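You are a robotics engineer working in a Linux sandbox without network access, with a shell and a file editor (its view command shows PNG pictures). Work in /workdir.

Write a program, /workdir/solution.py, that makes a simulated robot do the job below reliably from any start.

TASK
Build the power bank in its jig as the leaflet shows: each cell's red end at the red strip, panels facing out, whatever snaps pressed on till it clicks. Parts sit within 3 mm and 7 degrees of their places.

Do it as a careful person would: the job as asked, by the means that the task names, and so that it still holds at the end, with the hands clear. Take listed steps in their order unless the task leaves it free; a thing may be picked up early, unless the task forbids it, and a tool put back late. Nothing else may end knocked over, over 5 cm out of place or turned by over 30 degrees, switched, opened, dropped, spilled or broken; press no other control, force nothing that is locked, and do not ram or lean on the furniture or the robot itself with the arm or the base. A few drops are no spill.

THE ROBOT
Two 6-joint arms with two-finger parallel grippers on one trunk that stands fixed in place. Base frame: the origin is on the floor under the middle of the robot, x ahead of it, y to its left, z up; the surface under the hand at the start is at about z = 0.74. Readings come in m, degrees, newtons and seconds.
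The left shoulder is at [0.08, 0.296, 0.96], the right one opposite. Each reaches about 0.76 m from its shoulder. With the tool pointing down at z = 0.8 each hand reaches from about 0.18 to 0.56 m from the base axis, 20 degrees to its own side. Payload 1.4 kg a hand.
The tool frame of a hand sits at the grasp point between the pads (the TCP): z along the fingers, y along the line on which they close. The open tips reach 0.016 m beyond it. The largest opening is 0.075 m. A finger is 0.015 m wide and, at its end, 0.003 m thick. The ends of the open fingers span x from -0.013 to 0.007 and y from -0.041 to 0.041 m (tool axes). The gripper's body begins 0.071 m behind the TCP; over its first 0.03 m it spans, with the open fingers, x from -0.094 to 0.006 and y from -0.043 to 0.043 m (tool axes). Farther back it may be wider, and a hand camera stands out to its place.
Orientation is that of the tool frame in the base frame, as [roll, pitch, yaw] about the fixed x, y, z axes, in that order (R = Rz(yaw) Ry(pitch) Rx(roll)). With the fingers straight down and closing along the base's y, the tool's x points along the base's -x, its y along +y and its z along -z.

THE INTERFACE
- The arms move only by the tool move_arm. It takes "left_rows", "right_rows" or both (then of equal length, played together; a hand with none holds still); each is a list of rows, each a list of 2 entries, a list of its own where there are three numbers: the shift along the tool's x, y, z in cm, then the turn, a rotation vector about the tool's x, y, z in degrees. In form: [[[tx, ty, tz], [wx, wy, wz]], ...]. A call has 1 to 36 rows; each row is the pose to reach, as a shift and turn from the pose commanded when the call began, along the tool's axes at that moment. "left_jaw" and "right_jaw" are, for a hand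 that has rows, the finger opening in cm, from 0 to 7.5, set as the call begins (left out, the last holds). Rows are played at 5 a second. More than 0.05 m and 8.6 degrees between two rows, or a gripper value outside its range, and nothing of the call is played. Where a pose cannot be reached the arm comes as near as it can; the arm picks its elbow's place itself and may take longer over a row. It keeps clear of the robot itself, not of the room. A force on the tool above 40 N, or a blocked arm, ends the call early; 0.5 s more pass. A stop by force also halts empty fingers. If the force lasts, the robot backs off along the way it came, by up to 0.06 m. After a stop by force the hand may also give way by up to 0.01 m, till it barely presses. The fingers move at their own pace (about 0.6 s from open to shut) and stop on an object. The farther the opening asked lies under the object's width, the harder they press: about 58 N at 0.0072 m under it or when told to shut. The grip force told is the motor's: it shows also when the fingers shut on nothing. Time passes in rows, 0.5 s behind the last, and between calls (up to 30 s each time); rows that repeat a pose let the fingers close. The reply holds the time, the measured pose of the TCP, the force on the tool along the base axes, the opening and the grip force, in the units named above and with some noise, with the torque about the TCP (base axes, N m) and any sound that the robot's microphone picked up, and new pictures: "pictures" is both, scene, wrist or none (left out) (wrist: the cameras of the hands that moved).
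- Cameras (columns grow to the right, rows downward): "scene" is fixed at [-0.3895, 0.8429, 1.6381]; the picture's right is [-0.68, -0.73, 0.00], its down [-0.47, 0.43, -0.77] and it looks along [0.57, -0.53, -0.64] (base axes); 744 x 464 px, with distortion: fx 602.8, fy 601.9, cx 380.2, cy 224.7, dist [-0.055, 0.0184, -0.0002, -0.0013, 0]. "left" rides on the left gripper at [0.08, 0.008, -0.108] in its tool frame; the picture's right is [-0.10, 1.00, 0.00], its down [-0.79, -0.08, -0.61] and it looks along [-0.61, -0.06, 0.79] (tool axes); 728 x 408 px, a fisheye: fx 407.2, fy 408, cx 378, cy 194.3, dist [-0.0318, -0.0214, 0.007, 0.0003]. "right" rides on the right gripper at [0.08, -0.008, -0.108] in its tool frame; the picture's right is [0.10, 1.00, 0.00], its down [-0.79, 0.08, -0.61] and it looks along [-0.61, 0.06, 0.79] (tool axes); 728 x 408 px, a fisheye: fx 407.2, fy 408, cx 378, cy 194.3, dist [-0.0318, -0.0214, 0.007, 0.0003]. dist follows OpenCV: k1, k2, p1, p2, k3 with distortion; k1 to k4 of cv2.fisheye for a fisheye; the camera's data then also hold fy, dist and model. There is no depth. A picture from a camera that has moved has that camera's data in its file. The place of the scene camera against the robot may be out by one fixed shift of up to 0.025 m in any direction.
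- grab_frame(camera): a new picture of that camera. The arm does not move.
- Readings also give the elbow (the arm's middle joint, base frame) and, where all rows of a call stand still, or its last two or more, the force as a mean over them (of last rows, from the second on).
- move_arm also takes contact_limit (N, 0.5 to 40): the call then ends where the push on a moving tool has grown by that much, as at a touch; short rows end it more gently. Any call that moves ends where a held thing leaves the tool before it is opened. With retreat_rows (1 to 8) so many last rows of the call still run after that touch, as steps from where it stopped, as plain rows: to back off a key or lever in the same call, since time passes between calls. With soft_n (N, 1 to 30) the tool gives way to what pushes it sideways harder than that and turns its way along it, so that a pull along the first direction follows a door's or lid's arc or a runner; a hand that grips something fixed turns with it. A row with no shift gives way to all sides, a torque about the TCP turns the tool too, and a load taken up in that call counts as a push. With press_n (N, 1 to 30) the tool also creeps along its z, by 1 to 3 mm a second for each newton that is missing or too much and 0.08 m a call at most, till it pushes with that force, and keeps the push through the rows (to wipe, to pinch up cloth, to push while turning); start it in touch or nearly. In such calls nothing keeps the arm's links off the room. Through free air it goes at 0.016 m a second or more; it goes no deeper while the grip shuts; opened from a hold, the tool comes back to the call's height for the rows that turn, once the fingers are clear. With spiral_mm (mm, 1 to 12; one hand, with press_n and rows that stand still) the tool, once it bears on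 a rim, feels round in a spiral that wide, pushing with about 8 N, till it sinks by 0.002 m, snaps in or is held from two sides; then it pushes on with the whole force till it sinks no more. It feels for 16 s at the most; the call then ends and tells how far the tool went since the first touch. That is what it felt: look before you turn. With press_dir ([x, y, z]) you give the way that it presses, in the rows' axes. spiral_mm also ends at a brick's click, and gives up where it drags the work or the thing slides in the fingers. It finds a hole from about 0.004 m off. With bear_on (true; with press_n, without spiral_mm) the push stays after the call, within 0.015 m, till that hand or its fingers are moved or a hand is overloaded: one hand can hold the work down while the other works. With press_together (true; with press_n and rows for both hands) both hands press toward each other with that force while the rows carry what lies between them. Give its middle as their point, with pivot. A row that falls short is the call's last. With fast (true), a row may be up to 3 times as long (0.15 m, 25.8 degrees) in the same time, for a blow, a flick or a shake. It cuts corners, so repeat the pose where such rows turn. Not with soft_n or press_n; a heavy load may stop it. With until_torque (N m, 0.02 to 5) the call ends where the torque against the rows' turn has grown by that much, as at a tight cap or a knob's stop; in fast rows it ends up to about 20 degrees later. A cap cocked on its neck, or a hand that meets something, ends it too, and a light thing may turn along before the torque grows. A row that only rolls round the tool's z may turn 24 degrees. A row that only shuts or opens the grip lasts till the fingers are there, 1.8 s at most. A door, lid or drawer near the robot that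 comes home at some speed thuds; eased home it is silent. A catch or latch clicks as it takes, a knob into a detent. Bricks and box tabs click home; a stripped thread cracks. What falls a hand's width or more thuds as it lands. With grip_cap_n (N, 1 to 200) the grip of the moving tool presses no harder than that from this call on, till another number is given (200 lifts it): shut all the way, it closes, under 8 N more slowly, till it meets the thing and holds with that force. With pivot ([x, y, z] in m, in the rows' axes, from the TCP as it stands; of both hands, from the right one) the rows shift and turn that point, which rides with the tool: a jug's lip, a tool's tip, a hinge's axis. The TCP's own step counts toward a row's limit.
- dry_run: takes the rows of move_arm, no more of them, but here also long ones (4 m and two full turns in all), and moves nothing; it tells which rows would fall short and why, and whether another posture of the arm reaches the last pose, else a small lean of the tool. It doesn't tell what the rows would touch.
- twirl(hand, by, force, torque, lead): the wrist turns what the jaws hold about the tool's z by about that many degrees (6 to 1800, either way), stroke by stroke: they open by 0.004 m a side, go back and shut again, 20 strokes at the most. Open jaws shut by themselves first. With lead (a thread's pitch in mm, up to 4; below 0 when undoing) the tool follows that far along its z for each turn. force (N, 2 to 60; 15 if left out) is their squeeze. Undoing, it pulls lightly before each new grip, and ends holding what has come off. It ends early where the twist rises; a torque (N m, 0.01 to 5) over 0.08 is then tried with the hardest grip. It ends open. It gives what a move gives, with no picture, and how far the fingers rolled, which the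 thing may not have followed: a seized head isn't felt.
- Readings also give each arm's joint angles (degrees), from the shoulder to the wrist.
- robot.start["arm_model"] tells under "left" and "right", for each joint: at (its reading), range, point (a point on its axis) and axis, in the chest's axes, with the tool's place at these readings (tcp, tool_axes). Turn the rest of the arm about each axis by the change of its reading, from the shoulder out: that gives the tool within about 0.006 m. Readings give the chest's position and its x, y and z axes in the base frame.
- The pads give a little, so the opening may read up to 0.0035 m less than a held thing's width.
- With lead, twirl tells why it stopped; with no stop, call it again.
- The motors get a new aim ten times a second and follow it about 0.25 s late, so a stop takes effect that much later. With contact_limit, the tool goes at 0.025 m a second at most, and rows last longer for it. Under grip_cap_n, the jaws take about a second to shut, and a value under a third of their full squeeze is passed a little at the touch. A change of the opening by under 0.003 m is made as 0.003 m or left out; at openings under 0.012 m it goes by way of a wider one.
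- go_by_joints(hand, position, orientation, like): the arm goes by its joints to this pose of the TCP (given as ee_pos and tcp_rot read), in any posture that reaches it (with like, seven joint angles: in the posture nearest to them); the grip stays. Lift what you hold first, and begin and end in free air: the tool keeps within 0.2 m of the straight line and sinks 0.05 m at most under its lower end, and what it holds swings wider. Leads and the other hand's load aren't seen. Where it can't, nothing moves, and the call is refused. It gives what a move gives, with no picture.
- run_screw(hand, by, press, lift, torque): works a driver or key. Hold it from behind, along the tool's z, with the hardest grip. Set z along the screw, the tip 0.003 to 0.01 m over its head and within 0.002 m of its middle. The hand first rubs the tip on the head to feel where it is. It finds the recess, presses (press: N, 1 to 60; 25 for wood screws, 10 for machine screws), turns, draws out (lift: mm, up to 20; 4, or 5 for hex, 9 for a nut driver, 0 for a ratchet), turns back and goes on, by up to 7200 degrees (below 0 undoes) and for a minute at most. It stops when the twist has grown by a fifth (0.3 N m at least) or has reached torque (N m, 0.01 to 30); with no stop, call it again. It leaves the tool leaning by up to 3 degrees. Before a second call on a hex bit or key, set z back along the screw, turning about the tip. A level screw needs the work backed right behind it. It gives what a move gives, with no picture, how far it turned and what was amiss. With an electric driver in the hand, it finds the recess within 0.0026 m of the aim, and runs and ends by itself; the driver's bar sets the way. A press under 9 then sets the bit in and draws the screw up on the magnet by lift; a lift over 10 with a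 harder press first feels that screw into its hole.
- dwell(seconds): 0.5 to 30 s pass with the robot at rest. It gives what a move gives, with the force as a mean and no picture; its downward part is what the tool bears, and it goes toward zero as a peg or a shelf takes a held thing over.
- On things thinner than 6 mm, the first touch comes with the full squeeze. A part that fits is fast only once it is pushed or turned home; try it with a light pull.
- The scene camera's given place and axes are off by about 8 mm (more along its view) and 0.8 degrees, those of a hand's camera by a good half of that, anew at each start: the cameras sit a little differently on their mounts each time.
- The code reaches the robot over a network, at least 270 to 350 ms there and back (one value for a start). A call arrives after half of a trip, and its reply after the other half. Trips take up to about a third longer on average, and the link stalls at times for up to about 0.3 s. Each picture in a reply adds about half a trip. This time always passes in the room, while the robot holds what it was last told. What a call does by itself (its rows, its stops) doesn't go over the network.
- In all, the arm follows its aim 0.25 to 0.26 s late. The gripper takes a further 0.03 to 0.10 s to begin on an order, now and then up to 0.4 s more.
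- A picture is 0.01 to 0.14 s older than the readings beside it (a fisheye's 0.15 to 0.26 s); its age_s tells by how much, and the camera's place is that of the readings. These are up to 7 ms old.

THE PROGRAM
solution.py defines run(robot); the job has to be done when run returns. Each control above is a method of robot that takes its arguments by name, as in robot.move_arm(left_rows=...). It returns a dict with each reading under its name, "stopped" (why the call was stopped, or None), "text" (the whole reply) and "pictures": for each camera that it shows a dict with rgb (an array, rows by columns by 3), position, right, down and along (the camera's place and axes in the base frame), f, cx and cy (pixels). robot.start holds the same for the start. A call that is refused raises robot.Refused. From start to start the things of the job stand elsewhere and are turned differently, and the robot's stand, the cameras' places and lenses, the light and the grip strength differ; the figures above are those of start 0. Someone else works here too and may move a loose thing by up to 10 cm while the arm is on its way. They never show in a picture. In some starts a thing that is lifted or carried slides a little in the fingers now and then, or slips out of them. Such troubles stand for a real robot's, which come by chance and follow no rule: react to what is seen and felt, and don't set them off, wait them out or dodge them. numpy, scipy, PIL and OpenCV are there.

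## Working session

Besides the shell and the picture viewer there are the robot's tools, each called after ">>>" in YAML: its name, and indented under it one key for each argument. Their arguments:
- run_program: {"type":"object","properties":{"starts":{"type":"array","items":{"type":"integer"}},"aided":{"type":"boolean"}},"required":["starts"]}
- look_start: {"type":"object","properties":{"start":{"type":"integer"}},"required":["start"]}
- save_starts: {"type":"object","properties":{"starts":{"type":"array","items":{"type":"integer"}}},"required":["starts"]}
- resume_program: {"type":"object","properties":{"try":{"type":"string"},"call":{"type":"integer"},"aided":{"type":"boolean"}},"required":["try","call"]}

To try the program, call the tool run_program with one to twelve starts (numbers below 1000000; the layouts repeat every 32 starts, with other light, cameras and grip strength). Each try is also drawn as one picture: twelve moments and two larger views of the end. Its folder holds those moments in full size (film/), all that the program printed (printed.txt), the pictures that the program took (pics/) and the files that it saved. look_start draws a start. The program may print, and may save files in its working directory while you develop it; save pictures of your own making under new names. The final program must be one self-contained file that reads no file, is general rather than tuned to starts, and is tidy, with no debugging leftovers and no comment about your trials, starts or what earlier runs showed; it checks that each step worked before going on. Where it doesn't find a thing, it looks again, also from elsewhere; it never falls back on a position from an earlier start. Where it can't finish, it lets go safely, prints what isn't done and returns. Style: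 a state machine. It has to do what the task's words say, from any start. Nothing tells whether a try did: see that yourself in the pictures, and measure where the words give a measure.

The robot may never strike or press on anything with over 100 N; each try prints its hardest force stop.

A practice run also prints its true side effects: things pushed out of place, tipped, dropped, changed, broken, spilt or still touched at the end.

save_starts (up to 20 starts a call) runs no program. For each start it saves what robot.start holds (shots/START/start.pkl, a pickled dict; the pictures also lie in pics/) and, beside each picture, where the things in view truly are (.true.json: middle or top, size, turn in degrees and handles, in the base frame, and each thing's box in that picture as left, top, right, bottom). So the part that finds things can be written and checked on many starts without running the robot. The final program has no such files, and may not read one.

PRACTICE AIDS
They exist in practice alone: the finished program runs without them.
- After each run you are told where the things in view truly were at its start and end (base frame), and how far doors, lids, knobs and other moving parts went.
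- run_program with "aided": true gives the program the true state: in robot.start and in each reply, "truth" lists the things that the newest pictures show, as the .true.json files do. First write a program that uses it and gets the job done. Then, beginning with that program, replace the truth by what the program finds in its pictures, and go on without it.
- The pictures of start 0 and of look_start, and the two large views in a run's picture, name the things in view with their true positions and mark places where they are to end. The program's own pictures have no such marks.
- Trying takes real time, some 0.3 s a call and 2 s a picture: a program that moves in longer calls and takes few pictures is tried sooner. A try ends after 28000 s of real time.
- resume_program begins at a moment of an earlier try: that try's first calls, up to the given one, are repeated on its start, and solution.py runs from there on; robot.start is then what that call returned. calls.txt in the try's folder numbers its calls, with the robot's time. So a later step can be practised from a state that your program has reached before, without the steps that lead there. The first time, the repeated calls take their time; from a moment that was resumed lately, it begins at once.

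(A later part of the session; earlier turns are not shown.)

```bash
cd /workdir; cat src/d_models.py src/e_kinematics.py src/f_arm.py src/g_parts.py
```

```text
# ---------------------------------------------------------------- what the things look like (mm)
# All frames are turned like the housing's: x toward its port end, y toward its red side, z up.

GREY, FLOOR, METAL = (150, 152, 152), (122, 124, 124), (135, 126, 120)
WOOD, DARK_WOOD, PEG = (190, 140, 80), (125, 85, 48), (100, 65, 35)
RED, BLACK, WHITE, ORANGE = (185, 32, 26), (46, 44, 42), (208, 198, 185), (220, 100, 15)
GREEN, DARK_GREEN, YELLOW, BLUE, BRASS = (55, 160, 85), (25, 115, 55), (205, 175, 20), (40, 80, 140), (205, 160, 95)
SCREEN, LAMP_RIM = (25, 30, 40), (140, 135, 130)
BOTH = (-1, 1)
BAY, PITCH, LID_SEAT = -18.0, 22.17, 41.4
BAYS = [BAY + (i - 2.5) * PITCH for i in range(6)]


def jig_shape():
    boxes = [(-119, 119, -53.9, 53.9, 0, 6, DARK_WOOD)]
    for s in BOTH:
        for e in BOTH:
            boxes += [(109.7 * e, 119.8 * e, 22.1 * s, 52.1 * s, 6, 13.2, DARK_WOOD),
                      (75.2 * e, 109.7 * e, 41.7 * s, 52.1 * s, 6, 13.2, DARK_WOOD)]
    tabs = [(119 * e, 145 * e, -11, 11, 0, 2, METAL) for e in BOTH]
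    return Shape(boxes + tabs, [(2, (134 * e, 0, 4), 4.5, 2, METAL) for e in BOTH])


def housing_shape():
    """Its origin lies on the table under its middle."""
    boxes, pins = [(-108, 108, -40, 40, 6, 9, FLOOR)], []
    boxes += [(BAY + i * PITCH - 1.3, BAY + i * PITCH + 1.3, -32.5, 32.5, 9, 17.6, GREY) for i in range(-3, 4)]
    for s in BOTH:
        boxes += [(BAY - 3 * PITCH, BAY + 3 * PITCH, 22 * s, 31 * s, 9, 9.05, RED if s > 0 else BLACK),
                  (-108, 108, 37.05 * s, 40.05 * s, 6, 19.9, GREY), (63.5, 95.5, 15 * s, 24 * s, 9, 12.95, GREY)]
        pins.append((2, (71, 19.3 * s, 15.1), 1.6, 2.15, GREY))
        for e in BOTH:
            post, stop = BAY + 74 * e, BAY + 72 * e
            pins.append((2, (post, 16 * s, 29.6), 1.8, 1.9, GREY))
            boxes += [(post - 4, post + 4, 10 * s, 22 * s, 9, 27.7, GREY),
                      (stop - 1.35, stop + 1.35, 30.2 * s, 37.05 * s, 9, 17.5, GREY),
                      (106 * e, 108 * e, 26 * s, 37.05 * s, 9, 19.7, GREY),
                      (98.1 * e, 100.8 * e, 26 * s, 37.05 * s, 9, 19.7, GREY),
                      (100.8 * e, 106 * e, 30.6 * s, 37.05 * s, 9, 19.7, GREY)]
    return Shape(boxes, pins)


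def cell_tray_shape():
    """Its origin lies on the table under the red strip's holder."""
    boxes = [(-139.3, 139.3, -161, 28.1, 0, 8, WOOD)]
    for s in BOTH:
        for e in BOTH:
            boxes += [(48.2 * e, 62 * e, y + 2.4 * s, y + 10.3 * s, 8, 14.1, DARK_WOOD) for y in (0, -46)]
            for x in np.arange(-120, 121, 48) + 8.2 * s:
                boxes.append((x - 1.8, x + 1.8, 16.3 * e - 120, 27.7 * e - 120, 8, 11.2, PEG))
    return Shape(boxes)


def part_tray_shape():
    """Its origin lies on the table under the circuit board's holder."""
    boxes = [(-134.6, 144.4, -41, 148.3, 0, 8, WOOD)]
    for s in BOTH:
        boxes += [(5 + 45.2 * s, 5 + 54.9 * s, 61.7, 136.4, 8, 15.7, DARK_WOOD), (-10, 10, 7 * s, 15 * s, 8, 15.7, DARK_WOOD)]
        boxes += [(x + 2.7 * s, x + 10.5 * s, 16.1 * e, 27.9 * e, 8, 14.1, DARK_WOOD) for x in (-115, -65) for e in BOTH]
    return Shape(boxes)


def strip_shape(colour):
    pads = [(x - BAY - 4.5, x - BAY + 4.5, -1.85, 1.85, -5.2, 6.4, BRASS) for x in BAYS]
    return Shape([(-70, 70, -1.62, 1.62, -8.6, 8.6, colour)] + pads)


def cell_shape():
    return Shape(cylinders=[(1, (0, -4.95, 0), 8.9, 27.55, GREEN), (1, (0, 27.55, 0), 8.9, 4.95, RED),
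                            (1, (0, -32.5, 0), 7, 0.05, (170, 130, 90)), (1, (0, 32.5, 0), 4.2, 0.05, (150, 110, 75))])


def board_shape():
    boxes = [(-17, 17, -24, 24, -5, -3.6, DARK_GREEN), (-14.8, -3.2, -12.9, 12.9, -3.6, -0.6, BLACK)]
    boxes += [(2.8, 17, 2.25 * s, 16.7 * s, -3.6, 4.9, METAL) for s in BOTH]
    return Shape(boxes, [(2, (-9, 19.5 * s, -3.6), 2.46, 0.05, (110, 85, 60)) for s in BOTH], step=1.5)


def display_shape():
    return Shape([(-7, 7, -13.5, 13.5, -6.9, 6.9, WHITE), (-5.65, 5.65, -12.1, 12.1, 6.9, 6.95, SCREEN)], step=1)


def lamp_panel_shape():
    lamps = [(0, (-out, y, 0), radius, 0.05, colour) for y in (-15.2, 0, 15.2)
             for out, radius, colour in ((1.8, 6.4, LAMP_RIM), (1.85, 3.1, YELLOW))]
    return Shape([(-1.8, 1.8, -30, 30, -12.1, 12.1, WHITE)], lamps, step=1.5)


def port_panel_shape():
    ports = [(1.8, 1.85, 3.4 * s, 15.6 * s, -6.3, -0.5, BLACK) for s in BOTH]
    return Shape([(-1.8, 1.8, -30, 30, -12.1, 12.1, ORANGE)] + ports, step=1.5)


def bar_shape():
    return Shape([(-80, 80, -6, 6, -2.5, 2.5, YELLOW)], [(2, (74.1 * s, 0, 2.5), 2.47, 0.05, (85, 70, 25)) for s in BOTH])


def lid_shape(z=0.0, beneath=()):
    boxes = [(-108, 108, -39.8, 39.8, -6.5, -3.5, BLUE), (-47.5, 47.5, -6.6, 6.6, 12.7, 21.4, BLACK),
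             (62, 80, -16, 16, -3.5, -3.45, BLACK)]
    for s in BOTH:
        boxes += [(37.3 * s, 47.7 * s, -5.5, 5.5, -3.5, 12.7, BLUE), (-108, 108, 26 * s, 39.8 * s, -21.5, -6.5, BLUE)]
    return Shape([(*box[:4], box[4] + z, box[5] + z, box[6]) for box in boxes] + list(beneath),
                 [(2, (-78.2, 0, z - 0.8), 2.45, 2.7, WHITE)])


def closed_shape():
    """The housing with its panels and its lid on."""
    return lid_shape(LID_SEAT, [(-108, 108, -40, 40, 6, 9, GREY), (-108, 108, 26, 40, 9, 19.9, GREY),
                                (-108, 108, -40, -26, 9, 19.9, GREY), (-105.2, 0, -30, 30, 9, 33.2, WHITE),
                                (0, 105.2, -30, 30, 9, 33.2, ORANGE)])


def button_shape():
    return Shape(cylinders=[(2, (0, 0, 0), 7.35, 5.25, RED)], step=1)


# ---------------------------------------------------------------- the arms' geometry

SHOULDER, UPPER_ARM, FOREARM, ELBOW_OFFSET, WRIST, HAND, TCP_OFFSET = 0.02, 0.264, 0.245, 0.06, 0.074, 0.1663, 0.0443
JOINT_LOW = np.array([-140, -88, 24, -88, -88, -118]) * DEG
JOINT_HIGH = np.array([140, 118, 175, 88, 88, 118]) * DEG
STIFFNESS = np.array([80, 78, 78, 11, 10, 10.0])
LINKS = [(Z, SHOULDER * X), (Y, UPPER_ARM * Z), (Y, FOREARM * Z - ELBOW_OFFSET * X), (Y, WRIST * Z), (X, 0 * Z),
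         (Z, TCP_OFFSET * X + HAND * Z)]
LINK_WEIGHTS = np.array([0, 14.7, 9.8, 4.4, 3.9, 6.9])
DOWN = np.diag([-1.0, 1, -1])


def pointing(yaw, pitch=0.0, roll=0.0):
    """A tool's orientation (degrees): fingers down and camera toward the robot, then leant outward and turned."""
    return rot(Z * yaw * DEG) @ rot(-Y * pitch * DEG) @ rot(X * roll * DEG) @ DOWN


def chain(q):
    """The tool's pose, and each joint's place and axis, as seen from the arm's base."""
    R, p, places, axes = np.eye(3), np.zeros(3), [], []
    for (axis, link), angle in zip(LINKS, q):
        places.append(p)
        axes.append(R @ axis)
        R = R @ rot(axis * angle)
        p = p + R @ link
    return pose(R, p), np.array(places), np.array(axes)


def gravity_torques(q):
    T, places, axes = chain(q)
    centres = np.vstack([(places[:4] + places[1:5]) / 2, places[5] + 0.02 * T[:3, 2], places[5] + T[:3, :3] @ [0.02, 0, 0.06]])
    moments = np.cumsum((centres * LINK_WEIGHTS[:, None])[::-1], 0)[::-1] - places * np.cumsum(LINK_WEIGHTS[::-1])[::-1, None]
    return axes[:, 1] * moments[:, 0] - axes[:, 0] * moments[:, 1]


def solve_joints(T):
    """Joint angles for one pose or an array of them; beyond reach the elbow's angle falls below its range."""
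    R = T[..., :3, :3]
    wrist = T[..., :3, 3] - R @ LINKS[5][1]
    swing = np.arctan2(wrist[..., 1], wrist[..., 0])
    c, s = np.cos(swing)[..., None], np.sin(swing)[..., None]
    outward, sideways, upward = c * R[..., 0, :] + s * R[..., 1, :], c * R[..., 1, :] - s * R[..., 0, :], R[..., 2, :]
    lean = -np.arcsin(sideways[..., 2].clip(-1, 1))
    slope = np.arctan2(outward[..., 2], upward[..., 2]) % (2 * np.pi)
    spin = np.arctan2(sideways[..., 0], sideways[..., 1])
    out = np.hypot(wrist[..., 0], wrist[..., 1]) - SHOULDER - WRIST * np.sin(slope)
    rise = wrist[..., 2] - WRIST * np.cos(slope)
    forearm = np.hypot(FOREARM, ELBOW_OFFSET)
    bend = np.arccos(((out ** 2 + rise ** 2 - UPPER_ARM ** 2 - forearm ** 2) / (2 * UPPER_ARM * forearm)).clip(-1, 1))
    shoulder = np.arctan2(out, rise) - np.arctan2(forearm * np.sin(bend), UPPER_ARM + forearm * np.cos(bend))
    elbow = bend + np.arctan2(ELBOW_OFFSET, FOREARM)
    return np.stack([swing, shoulder, elbow, slope - shoulder - elbow, lean, spin], -1)


def leeway(q):
    """How far the joints are from their limits."""
    return np.minimum(q - JOINT_LOW, JOINT_HIGH - q).min(-1)


# An arm's errors: six joint offsets, three links' sag per newton metre, and its base's tilt and shift.
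USUAL_ERRORS = np.r_[np.array([0, 0, -1.1, -0.2, 0, 0, 0.06, 0.3, 0.5, 0, -1]) * DEG, np.zeros(3)]
ERROR_SPREAD = np.r_[np.array([0.6, 0.6, 1, 1.8, 1.8, 2.5, 0.03, 0.08, 0.15, 0.3, 0.5]) * DEG, np.full(3, 3 * MM)]
ERRORS = len(USUAL_ERRORS)


def flex(q, errors):
    """By how much the links truly lie off the motors' angles."""
    return errors[:6] + np.r_[0, errors[6:9], 0, 0] * gravity_torques(q)


def stand(errors):
    return pose(rot(np.r_[errors[9:11], 0]), errors[11:])


def error_prior():
    """Mean and covariance of an arm's errors: they turn the hand by degrees, but largely cancel at the fingertips."""
    q = solve_joints(pose(DOWN, (0.36, 0, -0.16)))

    def tip(errors):
        return (stand(errors) @ chain(q + flex(q, errors))[0])[:3, 3]

    mixing = np.eye(ERRORS)
    mixing[11:, :11] = np.transpose([tip(USUAL_ERRORS) - tip(USUAL_ERRORS + 1e-5 * step) for step in mixing[:11]]) / 1e-5
    return USUAL_ERRORS + np.r_[np.zeros(11), chain(q)[0][:3, 3] - tip(USUAL_ERRORS)], (mixing * ERROR_SPREAD ** 2) @ mixing.T


class Arm:
    """One arm: its readings, the joint angles last commanded, and what has been learnt of its errors."""

    def __init__(self, hand, start):
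        self.hand, self.side = hand, SIDE[hand]
        self.base = shift(*np.array(start["chest position"]).round(3) + [0.06, 0.3 * self.side, 0])
        self.errors = error_prior()[0]
        self.mount, self.wood = nominal_mount(hand), None
        self.holding, self.grasp, self.grasp_cov, self.adrift = None, None, None, False
        self.read(start)
        self.aim, self.bias, self.jaw = self.q, np.zeros(3), self.opening

    def read(self, reply):
        R = Rotation.from_euler("xyz", reply[self.hand + "_tcp_rot"], degrees=True).as_matrix()
        self.q = solve_joints(inv(self.base) @ pose(R, reply[self.hand + "_ee_pos"]))
        self.opening = reply[self.hand + "_width"]

    def pose_at(self, q, errors=None):
        errors = self.errors if errors is None else errors
        return self.base @ stand(errors) @ chain(q + flex(q, errors))[0]

    def joints_for(self, T):
        q = solve_joints(inv(self.base @ stand(self.errors)) @ T)
        return q - flex(q - flex(q, self.errors), self.errors)

    def leeway(self, T):
        """The joints' leeway at one pose or an array of them."""
        sag = np.r_[0, self.errors[6:9] * [11, 4.6, 0], 0, 0]
        return leeway(solve_joints(inv(self.base @ stand(self.errors)) @ T) - self.errors[:6] - sag)

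    @property
    def pose(self):
        return self.pose_at(self.q)

    @property
    def held(self):
        """The pose of the part in the hand."""
        return self.pose @ inv(self.grasp)

    @property
    def empty(self):
        """Whether the fingers have shut on nothing."""
        return self.opening < 1.2 * MM

    def torques(self, q, force, point):
        """The joints' torques with which a point of the hand pushes with that force."""
        _, places, axes = chain(q)
        return np.cross(axes, point - self.base[:3, 3] - places) @ force


class View(Picture):
    """A picture with the arm's state at the time."""

    def __init__(self, arm, data):
        super().__init__(data)
        self.arm, self.q, self.opening, self.hues = arm, arm.q, arm.opening, None

    def mask_fingers(self):
        hide_fingers(self, inv(self.arm.mount), self.arm.hand, self.opening)
        return self

    @property
    def camera(self):
        return self.arm.pose_at(self.q) @ self.arm.mount

    @property
    def up(self):
        return self.camera[2, :3]

    def arm_doubt(self, T, mm=1.0, degrees=0.25):
        """What the arm's unknown errors add to the covariance of a pose T in the camera."""
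        return carried(spread(mm, degrees), inv(self.arm.mount @ T))


class Sighting:
    """A fixed thing's pose in one picture."""

    def __init__(self, view, fixture, fit):
        self.arm, self.q, self.fixture, self.T = view.arm, view.q, fixture, fit.T
        self.weight = np.linalg.inv(8 * fit.cov + view.arm_doubt(fit.T, 0.7, 0.2) + along_ray(fit.T, 12 * norm(fit.T[:3, 3]) ** 2))
        self.state = self.miss = self.jacobian = None


class Survey:
    """Both arms' errors and the places of the fixed things, adjusted to all sightings so far."""

    def __init__(self, arms):
        self.arms, self.fixtures, self.sightings = list(arms), [], []
        errors, cov = error_prior()
        self.state = self.guess = np.r_[errors, errors]
        self.cov = block_diag(cov, cov)
        self.belief = np.linalg.inv(self.cov)

    def add(self, fixture):
        self.fixtures.append(fixture)
        place = np.r_[fixture.pose[:2, 3], heading(fixture.pose)]
        self.state, self.guess = np.r_[self.state, place], np.r_[self.guess, place]
        self.belief = block_diag(self.belief, np.diag(np.array([0.1, 0.1, 20 * DEG]) ** -2))
        self.adjust()

    def entries(self, thing):
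        if thing in self.arms:
            return ERRORS * self.arms.index(thing) + np.arange(ERRORS)
        return 2 * ERRORS + 3 * self.fixtures.index(thing) + np.arange(3)

    def place(self, fixture, state):
        x, y, yaw = state[self.entries(fixture)]
        return pose(rot(Z * yaw), (x, y, TABLE_Z))

    def expect(self, arm, q, fixture):
        """The fixture's pose in the camera, and how that changes with the state."""
        def seen(state):
            return inv(arm.pose_at(q, state[self.entries(arm)]) @ arm.mount) @ self.place(fixture, state)

        T, jacobian = seen(self.state), np.zeros((6, len(self.state)))
        for i in np.r_[self.entries(arm), self.entries(fixture)]:
            jacobian[:, i] = to_twist(inv(T) @ seen(self.state + 1e-5 * np.eye(len(self.state))[i])) / 1e-5
        return T, jacobian

    def prior(self, view, fixture):
        T, jacobian = self.expect(view.arm, view.q, fixture)
        return T, 2 * jacobian @ self.cov @ jacobian.T + view.arm_doubt(T, 1.5, 0.4)

    def surprise(self, view, fixture, fit):
        T, cov = self.prior(view, fixture)
        miss = to_twist(inv(T) @ fit.T)
        return miss @ np.linalg.solve(cov + 6 * fit.cov, miss)

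    def learn(self, view, fixture, fit):
        self.sightings = [s for s in self.sightings if s.q is not view.q or s.fixture is not fixture]
        self.sightings.append(Sighting(view, fixture, fit))
        self.adjust()

    def adjust(self):
        for round_ in range(6):
            hessian, pull = self.belief, self.belief @ (self.guess - self.state)
            for s in self.sightings:
                if s.state is None or len(s.state) < len(self.state) or np.abs(s.state - self.state).max() > 0.01:
                    T, s.jacobian = self.expect(s.arm, s.q, s.fixture)
                    s.state, s.miss = self.state, to_twist(inv(T) @ s.T)
                miss = s.miss - s.jacobian @ (self.state - s.state)
                trust = 1 / (1 + miss @ s.weight @ miss / 15) if round_ else 1
                hessian = hessian + trust * s.jacobian.T @ s.weight @ s.jacobian
                pull = pull + trust * s.jacobian.T @ s.weight @ miss
            self.cov = np.linalg.inv(hessian)
            self.state = self.state + self.cov @ pull
        for arm in self.arms:
            arm.errors = self.state[self.entries(arm)]
        for fixture in self.fixtures:
            fixture.pose = self.place(fixture, self.state)


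# ---------------------------------------------------------------- the parts, their seats and the ways to hold them

PAD_OUTLINE = np.array([(6.8, 16), (-5, 16), (-17, 2), (-26, -11)]) * MM
PAD = 11 * MM * Z
HALF_TURN = turn(Z, np.pi)
EITHER_WAY = (np.eye(4), HALF_TURN)


class Grasps:
    """Poses of the tool in a part's frame, each with the width that it grips and a cost."""

    def __init__(self):
        self.poses, self.widths, self.costs = np.zeros((0, 4, 4)), np.zeros(0), np.zeros(0)

    def add(self, T, width, cost):
        self.poses, self.widths = np.vstack([self.poses, [T]]), np.r_[self.widths, width * MM]
        self.costs = np.r_[self.costs, cost]

    def from_above(self, across, width, spots, down=-Z):
        """Grasps that close along `across`, at several leans. A spot (x, y, z, cost) is where the fingertips reach."""
        for y in (across, -across):
            for pitch in range(-35, 36, 7):
                R = np.column_stack([np.cross(y, down), y, down]) @ rot(-Y * pitch * DEG)
                corners = PAD_OUTLINE[:, :1] * R[:, 0] + PAD_OUTLINE[:, 1:] * R[:, 2]
                pad = R @ PAD
                pad += down * ((corners @ down).max() - pad @ down)
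                for *spot, cost in spots:
                    self.add(pose(R, np.array(spot) * MM - pad), width, cost + (pitch / 30) ** 2)
        return self

    def all_round(self, width, depths):
        """Grasps that close along y and come from any side. A depth (mm, cost) is how far the tips pass the middle."""
        for side in np.eye(4), HALF_TURN:
            for angle in np.arange(0, 360, 7.5) * DEG:
                for depth, cost in depths:
                    self.add(turn(Y, angle) @ side @ shift(-MM, 0, depth * MM - TIP), width, cost + np.sin(2 * angle) ** 2 / 2)
        return self


@dataclass
class Guides:
    """How a part goes into its seat; heights are over the seat, all in millimetres."""

    entry: float                # where it meets the highest rim
    ledge: float                # the lowest rim on which it may hang
    home: float                 # where it is let go, or comes to rest before it snaps
    play: tuple                 # along x and y
    snap: str = ""              # "held" or "tapped": whether it is pressed on before or after it is let go

    def __post_init__(self):
        self.entry, self.ledge, self.home = self.entry * MM, self.ledge * MM, self.home * MM
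        self.play = np.array(self.play) * MM


@dataclass(eq=False)
class Kind:
    """What the parts of one kind have in common."""

    name: str
    shape: Shape
    hue: str                    # the colour to look for
    grasps: Grasps
    seats: list                 # in the housing (mm)
    guides: Guides
    rests: tuple = (np.eye(4),)  # the turns in which it may lie; the first is upright
    twins: tuple = (np.eye(4),)  # the turns that leave it as it was
    axle: np.ndarray = None     # about which it is round
    roll: int = 25              # how far the hand may lean sideways when it takes the part
    stands: bool = True         # whether it can be put down upright on the table

    def __post_init__(self):
        self.seats = [shift(*np.array(seat) * MM) for seat in self.seats]
        self.size = self.shape.bounds[1] - self.shape.bounds[0]
        self.area = 0.25 * self.size.min() * self.size.max()

    def half_height(self, T):
        return -(self.shape.points @ T[2, :3]).min()

    def stances(self, T):
        """The poses that look like T and suit the grasps: a round part may be spun about its axle."""
        if self.axle is None:
            return [T]
        spins = T @ np.array([turn(self.axle, angle) for angle in np.arange(0, 360, 3) * DEG])
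        if abs(T[2, :3] @ self.axle) > 0.9:
            return spins[:60:6]
        return [spins[(spins[:, 2, :3] @ np.roll(self.axle, 1)).argmax()]]


def quarter_turns(axis, quarters=(1, 2, 3)):
    return [np.eye(4)] + [turn(axis, q * np.pi / 2) for q in quarters]


def strip_kind(name, colour, hue, side):
    grasps = Grasps().from_above(Y, 3.3, [(x, 0, 0.6, (x / 45) ** 2) for x in np.arange(-55, 56, 11)])
    return Kind(name, strip_shape(colour), hue, grasps, [(BAY, 34.8 * side, 17.6)], Guides(11, 8.5, 3.5, (0.7, 0.55)),
                quarter_turns(X, [1]), EITHER_WAY, roll=40, stands=False)


def panel_kind(name, shape, hue, end):
    grasps = Grasps().from_above(X, 3.6, [(0, y, 1.5, (y / 15) ** 2) for y in np.arange(-14, 15, 7)])
    return Kind(name, shape, hue, grasps, [(103.4 * end, 0, 21.1)], Guides(10.8, 10.5, 2, (0.8, 0.7)),
                quarter_turns(Y, [1, 3]), roll=40, stands=False)


def cell_kind():
    grasps = Grasps().from_above(X, 18, [(0, y, -4, (y / 20) ** 2) for y in np.arange(-18, 19, 6)])
    grasps.from_above(Y, 65, [(0, 0, -4, 1.5)])
    return Kind("cell", cell_shape(), "green", grasps, [(x, 0, 18) for x in BAYS], Guides(17.3, 11, 4.5, (2, 0.9), "tapped"),
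                axle=Y)


def board_kind():
    grasps = Grasps().from_above(Y, 33.4, [(x, 0, -2.4, ((x - 9) / 6) ** 2) for x in (7, 9, 11)])
    grasps.from_above(Y, 48, [(x, 0, -6, 1.5 + (x / 10) ** 2) for x in (-6, 0, 6)])
    grasps.from_above(X, 34, [(0, y, -6, 2.5 + (y / 10) ** 2) for y in (-8, 0, 8)])
    return Kind("circuit board", board_shape(), "green", grasps, [(80, 0, 18)], Guides(4.3, 4.3, 1.5, (0.8, 0.8), "held"),
                quarter_turns(Y, [2]))


def display_kind():
    grasps = Grasps().all_round(27, [(3.5, 0), (1, 0.4)])
    grasps.from_above(X, 14, [(0, y, -3, 0.3 + (y / 8) ** 2) for y in (-5, 0, 5)])
    return Kind("display", display_shape(), "pale", grasps, [(71, 0, 21.3)], Guides(3.2, 3.2, 1.5, (0.7, 0.7), "held"),
                quarter_turns(Y), EITHER_WAY)


def bar_kind():
    spots = [(x, 0, z, (x / 40) ** 2 + cost) for x in np.arange(-60, 61, 10) for z, cost in ((-2.8, 0), (-1.7, 0.3))]
    return Kind("bar", bar_shape(), "yellow", Grasps().from_above(Y, 12, spots), [(BAY, 16 * s, 30.2) for s in BOTH],
                Guides(3.8, 3.8, 1.5, (0.75, 0.75), "held"), twins=EITHER_WAY, roll=40)


def lid_kind():
    grasps = Grasps().from_above(Y, 14.5, [(x, 0, 6.3, (x / 22) ** 2) for x in np.arange(-30, 31, 10)])
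    return Kind("lid", lid_shape(), "blue", grasps, [(0, 0, LID_SEAT)], Guides(13.5, 4.5, 1.5, (1.3, 1.3), "held"), roll=55)


def button_kind():
    grasps = Grasps().all_round(14.7, [(2.5, 0), (0.5, 0.4), (-1.5, 1)])
    return Kind("button", button_shape(), "red", grasps, [(-78.2, 0, 43.1)], Guides(5.4, 5.4, 1.5, (0.7, 0.7), "held"),
                quarter_turns(Y, [1]), [turn(Z, angle * DEG) for angle in range(0, 360, 20)], axle=Z)


def kinds_in_order():
    """The kinds of parts by name, in the order of the leaflet."""
    kinds = [strip_kind("red strip", RED, "red", 1), strip_kind("black strip", BLACK, "black", -1), cell_kind(), board_kind(),
             display_kind(), panel_kind("lamp panel", lamp_panel_shape(), "pale", -1),
             panel_kind("port panel", port_panel_shape(), "orange", 1), bar_kind(), lid_kind(), button_kind()]
    return {kind.name: kind for kind in kinds}


class Body:
    """A thing in the room; a part also has its kind and, once built in, its seat."""

    def __init__(self, shape, T, kind=None, cov=None):
        self.shape, self.pose, self.kind, self.cov = shape, T, kind, cov
        self.seat, self.anchor, self.shunned = None, None, []

    def pin(self, arm, q):
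        """Notes from where the pose was taken, so that it follows what is learnt about that arm."""
        self.anchor = arm, q, inv(arm.pose_at(q)) @ self.pose

    @property
    def place(self):
        return self.pose[:3, 3]

    def distance(self, points):
        return self.shape.distance(apply(inv(self.pose), points))
```

```bash
cd /workdir; cat src/h_find.py src/i_scene.py
```

```text
# ---------------------------------------------------------------- finding things by their colour

HUES = ["other", "green", "blue", "red", "yellow", "orange", "pale", "black"]
HUE_OF = {GREEN: "green", DARK_GREEN: "green", BLUE: "blue", RED: "red", YELLOW: "yellow", ORANGE: "orange",
          WHITE: "pale", GREY: "pale", FLOOR: "pale", METAL: "pale", LAMP_RIM: "pale", BLACK: "black", SCREEN: "black"}
WORK_AREA = np.array([(0.13, -0.68), (1.2, 0.76)])


def chroma(rgb):
    logs = np.log(rgb.astype(np.float32) + 4)
    return np.stack([logs[..., 0] - logs[..., 1], logs[..., 1] - logs[..., 2], logs.mean(-1)], -1)


def wood_colour(views):
    """The table's colour as this camera shows it: the white balance for all its pictures."""
    values = np.vstack([chroma(view.rgb[::4, ::4])[view.hidden[::4, ::4] == 0] for view in views])
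    return np.median(values[(abs(values[:, 0] - 0.33) < 0.22) & (abs(values[:, 1] - 0.52) < 0.28)], 0)


def hue_map(view):
    if view.hues is None:
        u, v, light = np.moveaxis(chroma(cv2.GaussianBlur(view.rgb, (0, 0), 0.7)) - view.arm.wood, -1, 0)
        tests = [(u < -0.55) & (v > -0.17), (u < -0.35) & (v < -0.6) & (light > -1.3), u > 0.62, (v > 0.55) & (u < 0.08),
                 (v > 0.35) & (u > 0.22), (u < -0.09) & (v < -0.16) & (light > -0.9), (light < -0.9) & (u < 0.08) & (v < 0.05)]
        view.hues = np.select(tests, range(1, len(HUES))).astype(np.uint8)
    return view.hues


def hues_of(colours):
    hues = np.zeros(len(colours), np.uint8)
    for colour, hue in HUE_OF.items():
        hues[(colours == colour).all(1)] = HUES.index(hue)
    return hues


def hues_at(view, pixels):
    u, v = np.round(pixels[..., 0]).astype(int), np.round(pixels[..., 1]).astype(int)
    return hue_map(view)[v.clip(0, view.height - 1), u.clip(0, view.width - 1)]


def on_level(view, pixels, height):
    camera = view.camera
    rays = view.rays(pixels.astype(float)) @ camera[:3, :3].T
    return camera[:3, 3] + rays * ((height - camera[2, 3]) / np.minimum(rays[:, 2], -0.05))[:, None]


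def hull_mask(view, shape, T, margin):
    """The pixels within a margin of the outline of a shape at the pose T in the camera."""
    mask = np.zeros_like(view.hidden)
    seen = apply(T, shape.points)
    pixels = view.project(seen[seen[:, 2] > 0.02])
    if len(pixels):
        cv2.fillConvexPoly(mask, cv2.convexHull(np.round(pixels).astype(np.int32)), 1)
        mask = cv2.dilate(mask, np.ones((2 * int(margin * view.focal[0] / norm(T[:3, 3]) + 3) + 1,) * 2, np.uint8))
    return mask > 0


def stains(view, hue, taken, height, least, most=1.0):
    """Table points of each patch of that hue that is not taken and whose area lies between the limits."""
    mask = (hue_map(view) == HUES.index(hue)) & (view.hidden == 0) & ~taken
    _, labels, stats, _ = cv2.connectedComponentsWithStats(cv2.dilate(mask.astype(np.uint8), np.ones((5, 5), np.uint8)))
    for label in np.flatnonzero(stats[1:, cv2.CC_STAT_AREA] > 70) + 1:
        points = on_level(view, np.argwhere(mask & (labels == label))[:, ::-1], height)
        middle = np.median(points, 0)
        range_ = norm(middle - view.camera[:3, 3])
        inside = (middle[:2] > WORK_AREA[0]).all() and (middle[:2] < WORK_AREA[1]).all()
        if inside and range_ < 0.7 and least < len(points) * (range_ / view.focal[0]) ** 2 < most:
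            yield points


def stencil(shape, rest):
    """Points on the top of a resting shape with their hues, and points round it."""
    corners = apply(rest, shape.points)
    low, high = corners.min(0), corners.max(0)
    draws = np.random.default_rng(0).uniform(low, high, (300, 3))
    eye, turned = 10 * Z, inv(rest)
    rays = unit(draws * [1, 1, 0] - eye)
    depth, colour, _ = shape.cast(apply(turned, eye), rays @ rest[:3, :3])
    hues = hues_of(colour)
    chosen = np.flatnonzero(np.isfinite(depth) & (hues > 0))[:60]
    tops = eye + rays[chosen] * (depth[chosen, None] + min(3 * MM, (high - low).min() / 2))
    around = unit(np.random.default_rng(1).normal(size=(30, 2)))
    around = around / np.abs(around).max(1, keepdims=True) * (high[:2] + 7 * MM)
    return tops, hues[chosen], np.c_[around, np.zeros(30)]


def best_placing(view, shape, hue, rest, height, points, taken):
    """The place and turn in which a resting shape best covers a patch of colour."""
    tops, hues, around = stencil(shape, rest)
    probes = np.vstack([tops, around])
    rng, to_camera = np.random.default_rng(0), inv(view.camera)
    main = np.linalg.eigh(np.cov(points[:, :2].T))[1][:, 1]
    yaws = np.r_[rng.uniform(0, 2 * np.pi, 600), np.arctan2(main[1], main[0]) + rng.integers(0, 4, 300) * np.pi / 2]
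    anchors = tops[rng.integers(0, len(tops), len(yaws))]
    turned = (anchors[:, 0] + 1j * anchors[:, 1]) * np.exp(1j * yaws)
    trials = np.c_[points[rng.integers(0, len(points), len(yaws)), :2] - np.c_[turned.real, turned.imag], yaws]
    for step in (6, 4, 2.5, 1.5, 1):
        flat = (probes[:, 0] + 1j * probes[:, 1]) * np.exp(1j * trials[:, 2:]) + trials[:, :1] + 1j * trials[:, 1:2]
        pixels = view.project(apply(to_camera, np.stack(np.broadcast_arrays(flat.real, flat.imag, probes[:, 2] + height), -1)))
        found, shown = hues_at(view, pixels), view.shows(pixels)
        u, v = np.round(pixels).astype(int).transpose(2, 0, 1)
        shown &= ~taken[v.clip(0, view.height - 1), u.clip(0, view.width - 1)]
        n = len(tops)
        votes = (np.where(found[:, :n] == hues, 1, -0.5) * shown[:, :n]).mean(1)
        votes -= 0.5 * ((found[:, n:] == HUES.index(hue)) & shown[:, n:]).mean(1)
        best = trials[np.argsort(-votes)[:30]]
        sizes = step * MM * np.array([1, 1, 1 / np.abs(tops[:, :2]).max()])
        trials = np.vstack([best, np.repeat(best, 10, 0) + rng.normal(size=(300, 3)) * sizes])
    return pose(rot(Z * best[0, 2]), (*best[0, :2], height)) @ rest


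def painted(view, shape, T, pixels):
    """The hue that a shape at the pose T in the camera gives each pixel, and its distance there.
    Steep pale faces take on the table's colour, so they count for nothing."""
    depth, colour, normal = shape.cast(inv(T)[:3, 3], view.rays(pixels) @ T[:3, :3])
    hues = hues_of(colour)
    hues[(hues == HUES.index("pale")) & (normal @ (view.up @ T[:3, :3]) < 0.5)] = 0
    return hues, depth


def pixels_over(view, shape, T, margin=0):
    corners = view.project(apply(T, shape.points))
    return np.random.default_rng(0).uniform(corners.min(0) - margin, corners.max(0) + margin, (2000, 2))


def likeness(view, shape, T, others=()):
    """How well the picture's colours agree with a shape at the pose T in the camera, and how much of it shows."""
    pixels = pixels_over(view, shape, T, 6)
    hues, depth = painted(view, shape, T, pixels)
    behind = render(others, view.rays(pixels), Z)[0]
    shown = (hues > 0) & view.shows(pixels) & (behind > depth - MM)
    if shown.sum() < 5:
        return 0.0, 0.0
    found = hues_at(view, pixels)
    beside = found[np.isinf(depth) & np.isinf(behind) & view.shows(pixels)]
    clutter = np.isin(beside, [np.bincount(hues[shown]).argmax(), HUES.index("pale")]).sum() / (len(beside) + 20)
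    return (found[shown] == hues[shown]).mean() * min(1, 1.25 - clutter) ** 2, shown.sum() / (hues > 0).sum()


def contest(view, kind, T, rival):
    """From 1 to -1: how far the marks on a part speak for its pose T in the camera rather than the rival pose."""
    pixels = pixels_over(view, kind.shape, T)
    first, second = painted(view, kind.shape, T, pixels)[0], painted(view, kind.shape, rival, pixels)[0]
    main = HUES.index(kind.hue)
    telling = ((first == main) != (second == main)) & (first > 0) & (second > 0) & view.shows(pixels)
    votes = (hues_at(view, pixels[telling]) == main) == (first[telling] == main)
    area = np.ptp(pixels, axis=0).prod() / len(pixels)
    return (2 * votes.sum() - len(votes)) / (len(votes) + 60 / area)


CELL_TRAY_HOLDS = [("red strip", 0, 0, 17), ("black strip", 0, -46, 17)]
PART_TRAY_HOLDS = [("bar", 5, 75, 18.3), ("bar", 5, 123, 18.3), ("port panel", -65, 0, 20.3), ("circuit board", 0, 0, 20.7),
                   ("lamp panel", -115, 0, 20.3)]


class Scene:
    """What is known to be on the table."""

    def __init__(self, arms):
        self.survey = Survey(arms)
        self.housing, self.jig, self.leaflet = None, Body(jig_shape(), None), None
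        self.trays, self.holders, self.parts = [], [], []
        self.tray_kinds = [(cell_tray_shape(), CELL_TRAY_HOLDS), (part_tray_shape(), PART_TRAY_HOLDS)]

    def bodies(self, but=None):
        fixed = [self.housing, self.jig] if self.housing else []
        return [body for body in fixed + self.trays + self.parts if body is not but]

    def around(self, view, body):
        """The other bodies that may cover or back this one in a picture, with their poses in the camera."""
        reach, to_camera = norm(body.shape.bounds[1] - body.shape.bounds[0]) / 2 + 0.04, inv(view.camera)
        return [(other.shape, to_camera @ other.pose) for other in self.bodies(body)
                if other.pose is not None and other.distance(body.place) < reach]

    def taken(self, view, also=()):
        """The pixels that known parts and the housing account for."""
        mask = np.zeros(view.hidden.shape, bool)
        for body in [self.housing, *self.parts, *also]:
            if body.seat is None:
                mask |= hull_mask(view, body.shape, inv(view.camera) @ body.pose, 2.5 * MM)
        return mask

    def floor(self, point):
        """The height of the table or tray at that point."""
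        under = np.r_[point[:2], TABLE_Z + 4 * MM]
        return TABLE_Z + 8 * MM * any(tray.distance(under) < 0 for tray in self.trays)

    def loose(self, kind):
        return [part for part in self.parts if part.kind is kind and part.seat is None]

    def missing(self, kind):
        return len(kind.seats) - sum(part.kind is kind for part in self.parts)

    def holder(self, part):
        """The pose of the tray's holder in which a part stands, if any."""
        for kind, tray, at in self.holders:
            offset = apply(inv(tray.pose @ at), part.place)
            if kind is part.kind and norm(offset[:2]) < 14 * MM and part.pose[2, 2] > 0.95:
                return tray.pose @ at

    def sight(self, view, fixture, least=0.27):
        """Finds a fixed thing in a picture and learns from it; gives its pose if it shows well."""
        prior, cov = self.survey.prior(view, fixture)
        if prior[2, 3] < 0.05 or norm(prior[:3, 3]) > 0.58:
            return None
        fit = fit_shape(view, fixture.shape, prior, cov, view.up, self.around(view, fixture))
        if fit.count < 80 or fit.score < max(least, 0.27 + 22 / fit.count) or fit.cost > 40:
            return None
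        self.survey.learn(view, fixture, fit)
        self.refresh()
        return view.camera @ fit.T

    def sight_fixtures(self, view):
        for fixture in self.survey.fixtures:
            if fixture.distance(view.arm.pose_at(view.q)[:3, 3]) < 0.15:
                self.sight(view, fixture, 0.4)

    def build_in(self, part, seat):
        part.seat = seat
        if part.kind.name == "lid":
            self.housing.shape = closed_shape()
            self.parts = [other for other in self.parts if other.seat is None]
        self.refresh()

    def refresh(self):
        """Keeps all things where the survey now puts them."""
        self.jig.pose = self.housing.pose
        for part in self.parts:
            if part.seat is not None:
                part.pose = self.housing.pose @ part.seat
            elif part.anchor:
                arm, q, held = part.anchor
                part.pose = arm.pose_at(q) @ held
        for arm in self.survey.arms:
            if arm.holding:
                arm.holding.pose = arm.held

    def adopt(self, fixture, views, fits):
        """Takes a fixed thing into the survey, from fits (merit, view, fit) and then from the other pictures."""
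        fits = sorted(fits, key=lambda entry: -entry[0])
        fixture.pose, used = fits[0][1].camera @ fits[0][2].T, []
        self.survey.add(fixture)
        for merit, view, fit in fits:
            if merit > 0.7 * fits[0][0] and view not in used and self.survey.surprise(view, fixture, fit) < 30:
                self.survey.learn(view, fixture, fit)
                self.refresh()
                used.append(view)
        for _ in range(2):
            for view in sorted(views, key=lambda view: off_centre(view, fixture.place)):
                if view not in used and self.sight(view, fixture, 0.47) is not None:
                    used.append(view)

    def find_housing(self, views):
        shape, fits = housing_shape(), []
        for view in views:
            nothing = np.zeros(view.hidden.shape, bool)
            for points in stains(view, "pale", nothing, TABLE_Z + 15 * MM, 0.003, 0.04):
                placing = inv(view.camera) @ best_placing(view, shape, "pale", np.eye(4), TABLE_Z, points, nothing)
                for prior in placing, placing @ HALF_TURN:
                    cov = spread([9, 6, 5], [3, 3, 4]) + along_ray(prior, 25)
                    fit = fit_shape(view, shape, prior, cov, view.up, [(self.jig.shape, prior)])
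                    fits.append((fit.merit * min(1, fit.count / 400), view, fit))
        if any(merit > 0.45 for merit, _, _ in fits):
            self.housing = Body(shape, None)
            self.adopt(self.housing, views, fits)

    def find_leaflet(self, views):
        """The leaflet's stand is the large pale thing behind the housing; all behind its foot is kept clear of."""
        frame, feet = self.housing.pose, []
        for view in views:
            pale = (hue_map(view) == HUES.index("pale")) & (view.hidden == 0) & ~self.taken(view)
            pale = cv2.morphologyEx(pale.astype(np.uint8), cv2.MORPH_OPEN, np.ones((3, 25), np.uint8))
            x, y, _ = apply(inv(frame), on_level(view, np.argwhere(pale)[:, ::-1], TABLE_Z)).T
            behind = np.sort(y[(abs(x) < 0.25) & (0.12 < y) & (y < 0.4)])
            if len(behind) > 500:
                feet.append(behind[100])
        if feet:
            lean = shift(y=np.median(feet) - 10 * MM) @ turn(X, -10 * DEG)
            self.leaflet = Body(Shape([(-330, 330, 0, 300, -10, 300, WHITE)], step=50), frame @ lean)

    def find_tray(self, views, shape, holders):
        """Looks for a tray under the parts that stand in its holders: (kind, x, y) in millimetres."""
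        fits = []
        for kind, x, y in holders:
            for part in self.loose(kind):
                view = min(views, key=lambda view: off_centre(view, part.place))
                for twin in kind.twins:
                    level = pose(rot(Z * heading(part.pose @ twin)), (*part.place[:2], TABLE_Z))
                    tray = Body(shape, level @ shift(-x * MM, -y * MM))
                    cov = carried(spread([3, 3, 5], 2), shift(x * MM, y * MM))
                    fit = fit_shape(view, shape, inv(view.camera) @ tray.pose, cov, view.up, self.around(view, tray), 1)
                    fits.append((fit.merit * min(1, fit.count / 200), view, fit))
        best = max(fits, key=lambda entry: entry[0], default=(0,))
        if best[0] > 0.3:
            self.trays.append(Body(shape, None))
            self.adopt(self.trays[-1], views, [best])
            return self.trays[-1]

    def examine(self, view, part, mm=1.0):
        """Fits a loose part to a picture. Gives how well it matched, and how much the picture has to say."""
        prior, others = inv(view.camera) @ part.pose, self.around(view, part)
        if prior[2, 3] < 0.05 or norm(prior[:3, 3]) > 0.65:
            return 0.0, 0.0
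        shown = likeness(view, part.shape, prior, others)[1]
        if shown < 0.35:
            return 0.0, 0.0
        fit = fit_shape(view, part.shape, prior, part.cov + view.arm_doubt(prior, mm, 0.3 * mm), view.up, others)
        match = np.sqrt(max(fit.merit, 0) * likeness(view, part.shape, fit.T, others)[0])
        if match > 0.45:
            part.pose, part.cov = view.camera @ fit.T, 4 * fit.cov + view.arm_doubt(fit.T, 0.5, 0.15)
            part.pin(view.arm, view.q)
        return match, shown * min(1, 0.25 / norm(prior[:3, 3])) ** 2

    def reexamine(self, view, part):
        """Whether a picture shows the part about where it was; brings its pose up to date."""
        before = part.pose, part.cov, part.anchor
        match = self.examine(view, part, 2.5)[0]
        if match < 0.6:
            rival = Body(part.shape, before[0], part.kind, before[1] + spread(6, 8))
            self.parts[self.parts.index(part)] = rival
            if self.examine(view, rival)[0] > max(match + 0.05, 0.45):
                part.pose, part.cov, part.anchor, match = rival.pose, rival.cov, rival.anchor, 1.0
            self.parts[self.parts.index(rival)] = part
        if match > 0.45:
            self.ground(part)
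            self.parts = [other for other in self.parts if other is part or other.seat is not None or other.distance(part.place) > 0]
        return match > 0.45

    def ground(self, part):
        """Brings a part down on its holder, the tray or the table, unless it clearly rests on something higher."""
        lowest = apply(part.pose, part.shape.points[(part.shape.points @ part.pose[2, :3]).argmin()])
        holder, slope = self.holder(part), np.r_[part.pose[2, :3], np.zeros(3)]
        gap = lowest[2] - self.floor(lowest) if holder is None else part.place[2] - holder[2, 3]
        variance = slope @ part.cov @ slope + (1.2 * MM) ** 2
        if gap < 2.5 * np.sqrt(variance):
            part.pose = part.pose @ from_twist(-part.cov @ slope * gap / variance)
        if holder is not None and len(part.kind.twins) == 1 and part.pose[:3, 0] @ holder[:3, 0] < 0:
            part.pose, part.cov = part.pose @ HALF_TURN, carried(part.cov, HALF_TURN)
        part.pin(*part.anchor[:2])

    def candidate(self, view, kind, points, taken):
        """The pose of a part of that kind that best explains a patch of colour."""
        best, best_match = None, 0.0
        for rest in kind.rests:
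            height = TABLE_Z + 6 * MM + kind.half_height(rest)
            part = Body(kind.shape, best_placing(view, kind.shape, kind.hue, rest, height, points, taken), kind)
            part.cov = carried(spread(2, 5 if kind.axle is None else [12, 12, 4]), inv(rest)) + along_ray(inv(view.camera) @ part.pose, 9)
            match = self.examine(view, part)[0]
            if match > best_match:
                best, best_match = part, match
        return best, best_match

    def confirm(self, views, part):
        """Fits a part to the pictures that should show it best; gives how well they bear it out."""
        nearest = sorted(views, key=lambda view: -off_centre(view, part.place))[-4:]
        looks = np.array([self.examine(view, part, 2.5) for view in nearest[-1:] + nearest])[1:]
        if len(part.kind.twins) == 1:
            votes = [contest(view, part.kind, inv(view.camera) @ part.pose, inv(view.camera) @ part.pose @ HALF_TURN)
                     for view, (match, _) in zip(nearest, looks) if match > 0.45]
            if sum(votes) < -0.25:
                part.pose, part.cov = part.pose @ HALF_TURN, carried(part.cov, HALF_TURN)
                part.pin(*part.anchor[:2])
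        return looks[:, 0] @ looks[:, 1] / (looks[:, 1].sum() + 0.02)

    def find(self, views, kind, guesses=()):
        """Adds the parts of a kind that are not known yet, as far as the pictures show them."""
        found = [Body(kind.shape, T, kind, spread(2, 1.5)) for T in guesses]
        merits, tried = [self.confirm(views, part) for part in found], set()
        for view in views * 2:
            if sum(merit > 0.55 for merit in merits) >= self.missing(kind) + (not guesses):
                break
            taken = self.taken(view, [part for part, merit in zip(found, merits) if merit > 0.45])
            for points in stains(view, kind.hue, taken, TABLE_Z + 12 * MM, kind.area, 60 * kind.area):
                mark = (view, tuple(points.mean(0).round(2)))
                if mark in tried or self.leaflet and self.leaflet.distance(np.median(points, 0)) < 0:
                    continue
                tried.add(mark)
                part, match = self.candidate(view, kind, points, taken)
                if match > 0.45:
                    found.append(part)
                    merits.append(self.confirm(views, part))
        for merit, part in sorted(zip(merits, found), key=lambda entry: -entry[0]):
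            apart = all(other.distance(part.place) > 0 for other in self.parts)
            if merit > 0.45 and apart and self.missing(kind):
                self.parts.append(part)

    def take_stock(self, views, kinds):
        """Finds the parts that are still missing, and the trays that some of them come in."""
        for name in "lid", "bar", "cell", "red strip", "black strip", "port panel":
            if self.missing(kinds[name]):
                self.find(views, kinds[name])
        for shape, holders in self.tray_kinds[:]:
            tray = self.find_tray(views, shape, [(kinds[name], x, y) for name, x, y, _ in holders])
            if tray:
                self.tray_kinds.remove((shape, holders))
                for name, *place in holders:
                    self.holders.append((kinds[name], tray, shift(*np.array(place) * MM)))
                    if self.missing(kinds[name]):
                        self.find(views, kinds[name], [tray.pose @ self.holders[-1][2]])
        for kind in kinds.values():
            if self.missing(kind):
                self.find(views, kind)
        for part in self.parts:
            if part.seat is None:
                self.ground(part)


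def off_centre(view, point):
    """Smaller for the pictures that show a point nearer and more in their middle."""
    seen = apply(inv(view.camera), point)
    return norm(seen) * (1 + angle_between(seen, np.array([0, -0.15, 1]))) + (not view.shows(view.project(seen), 30))
```

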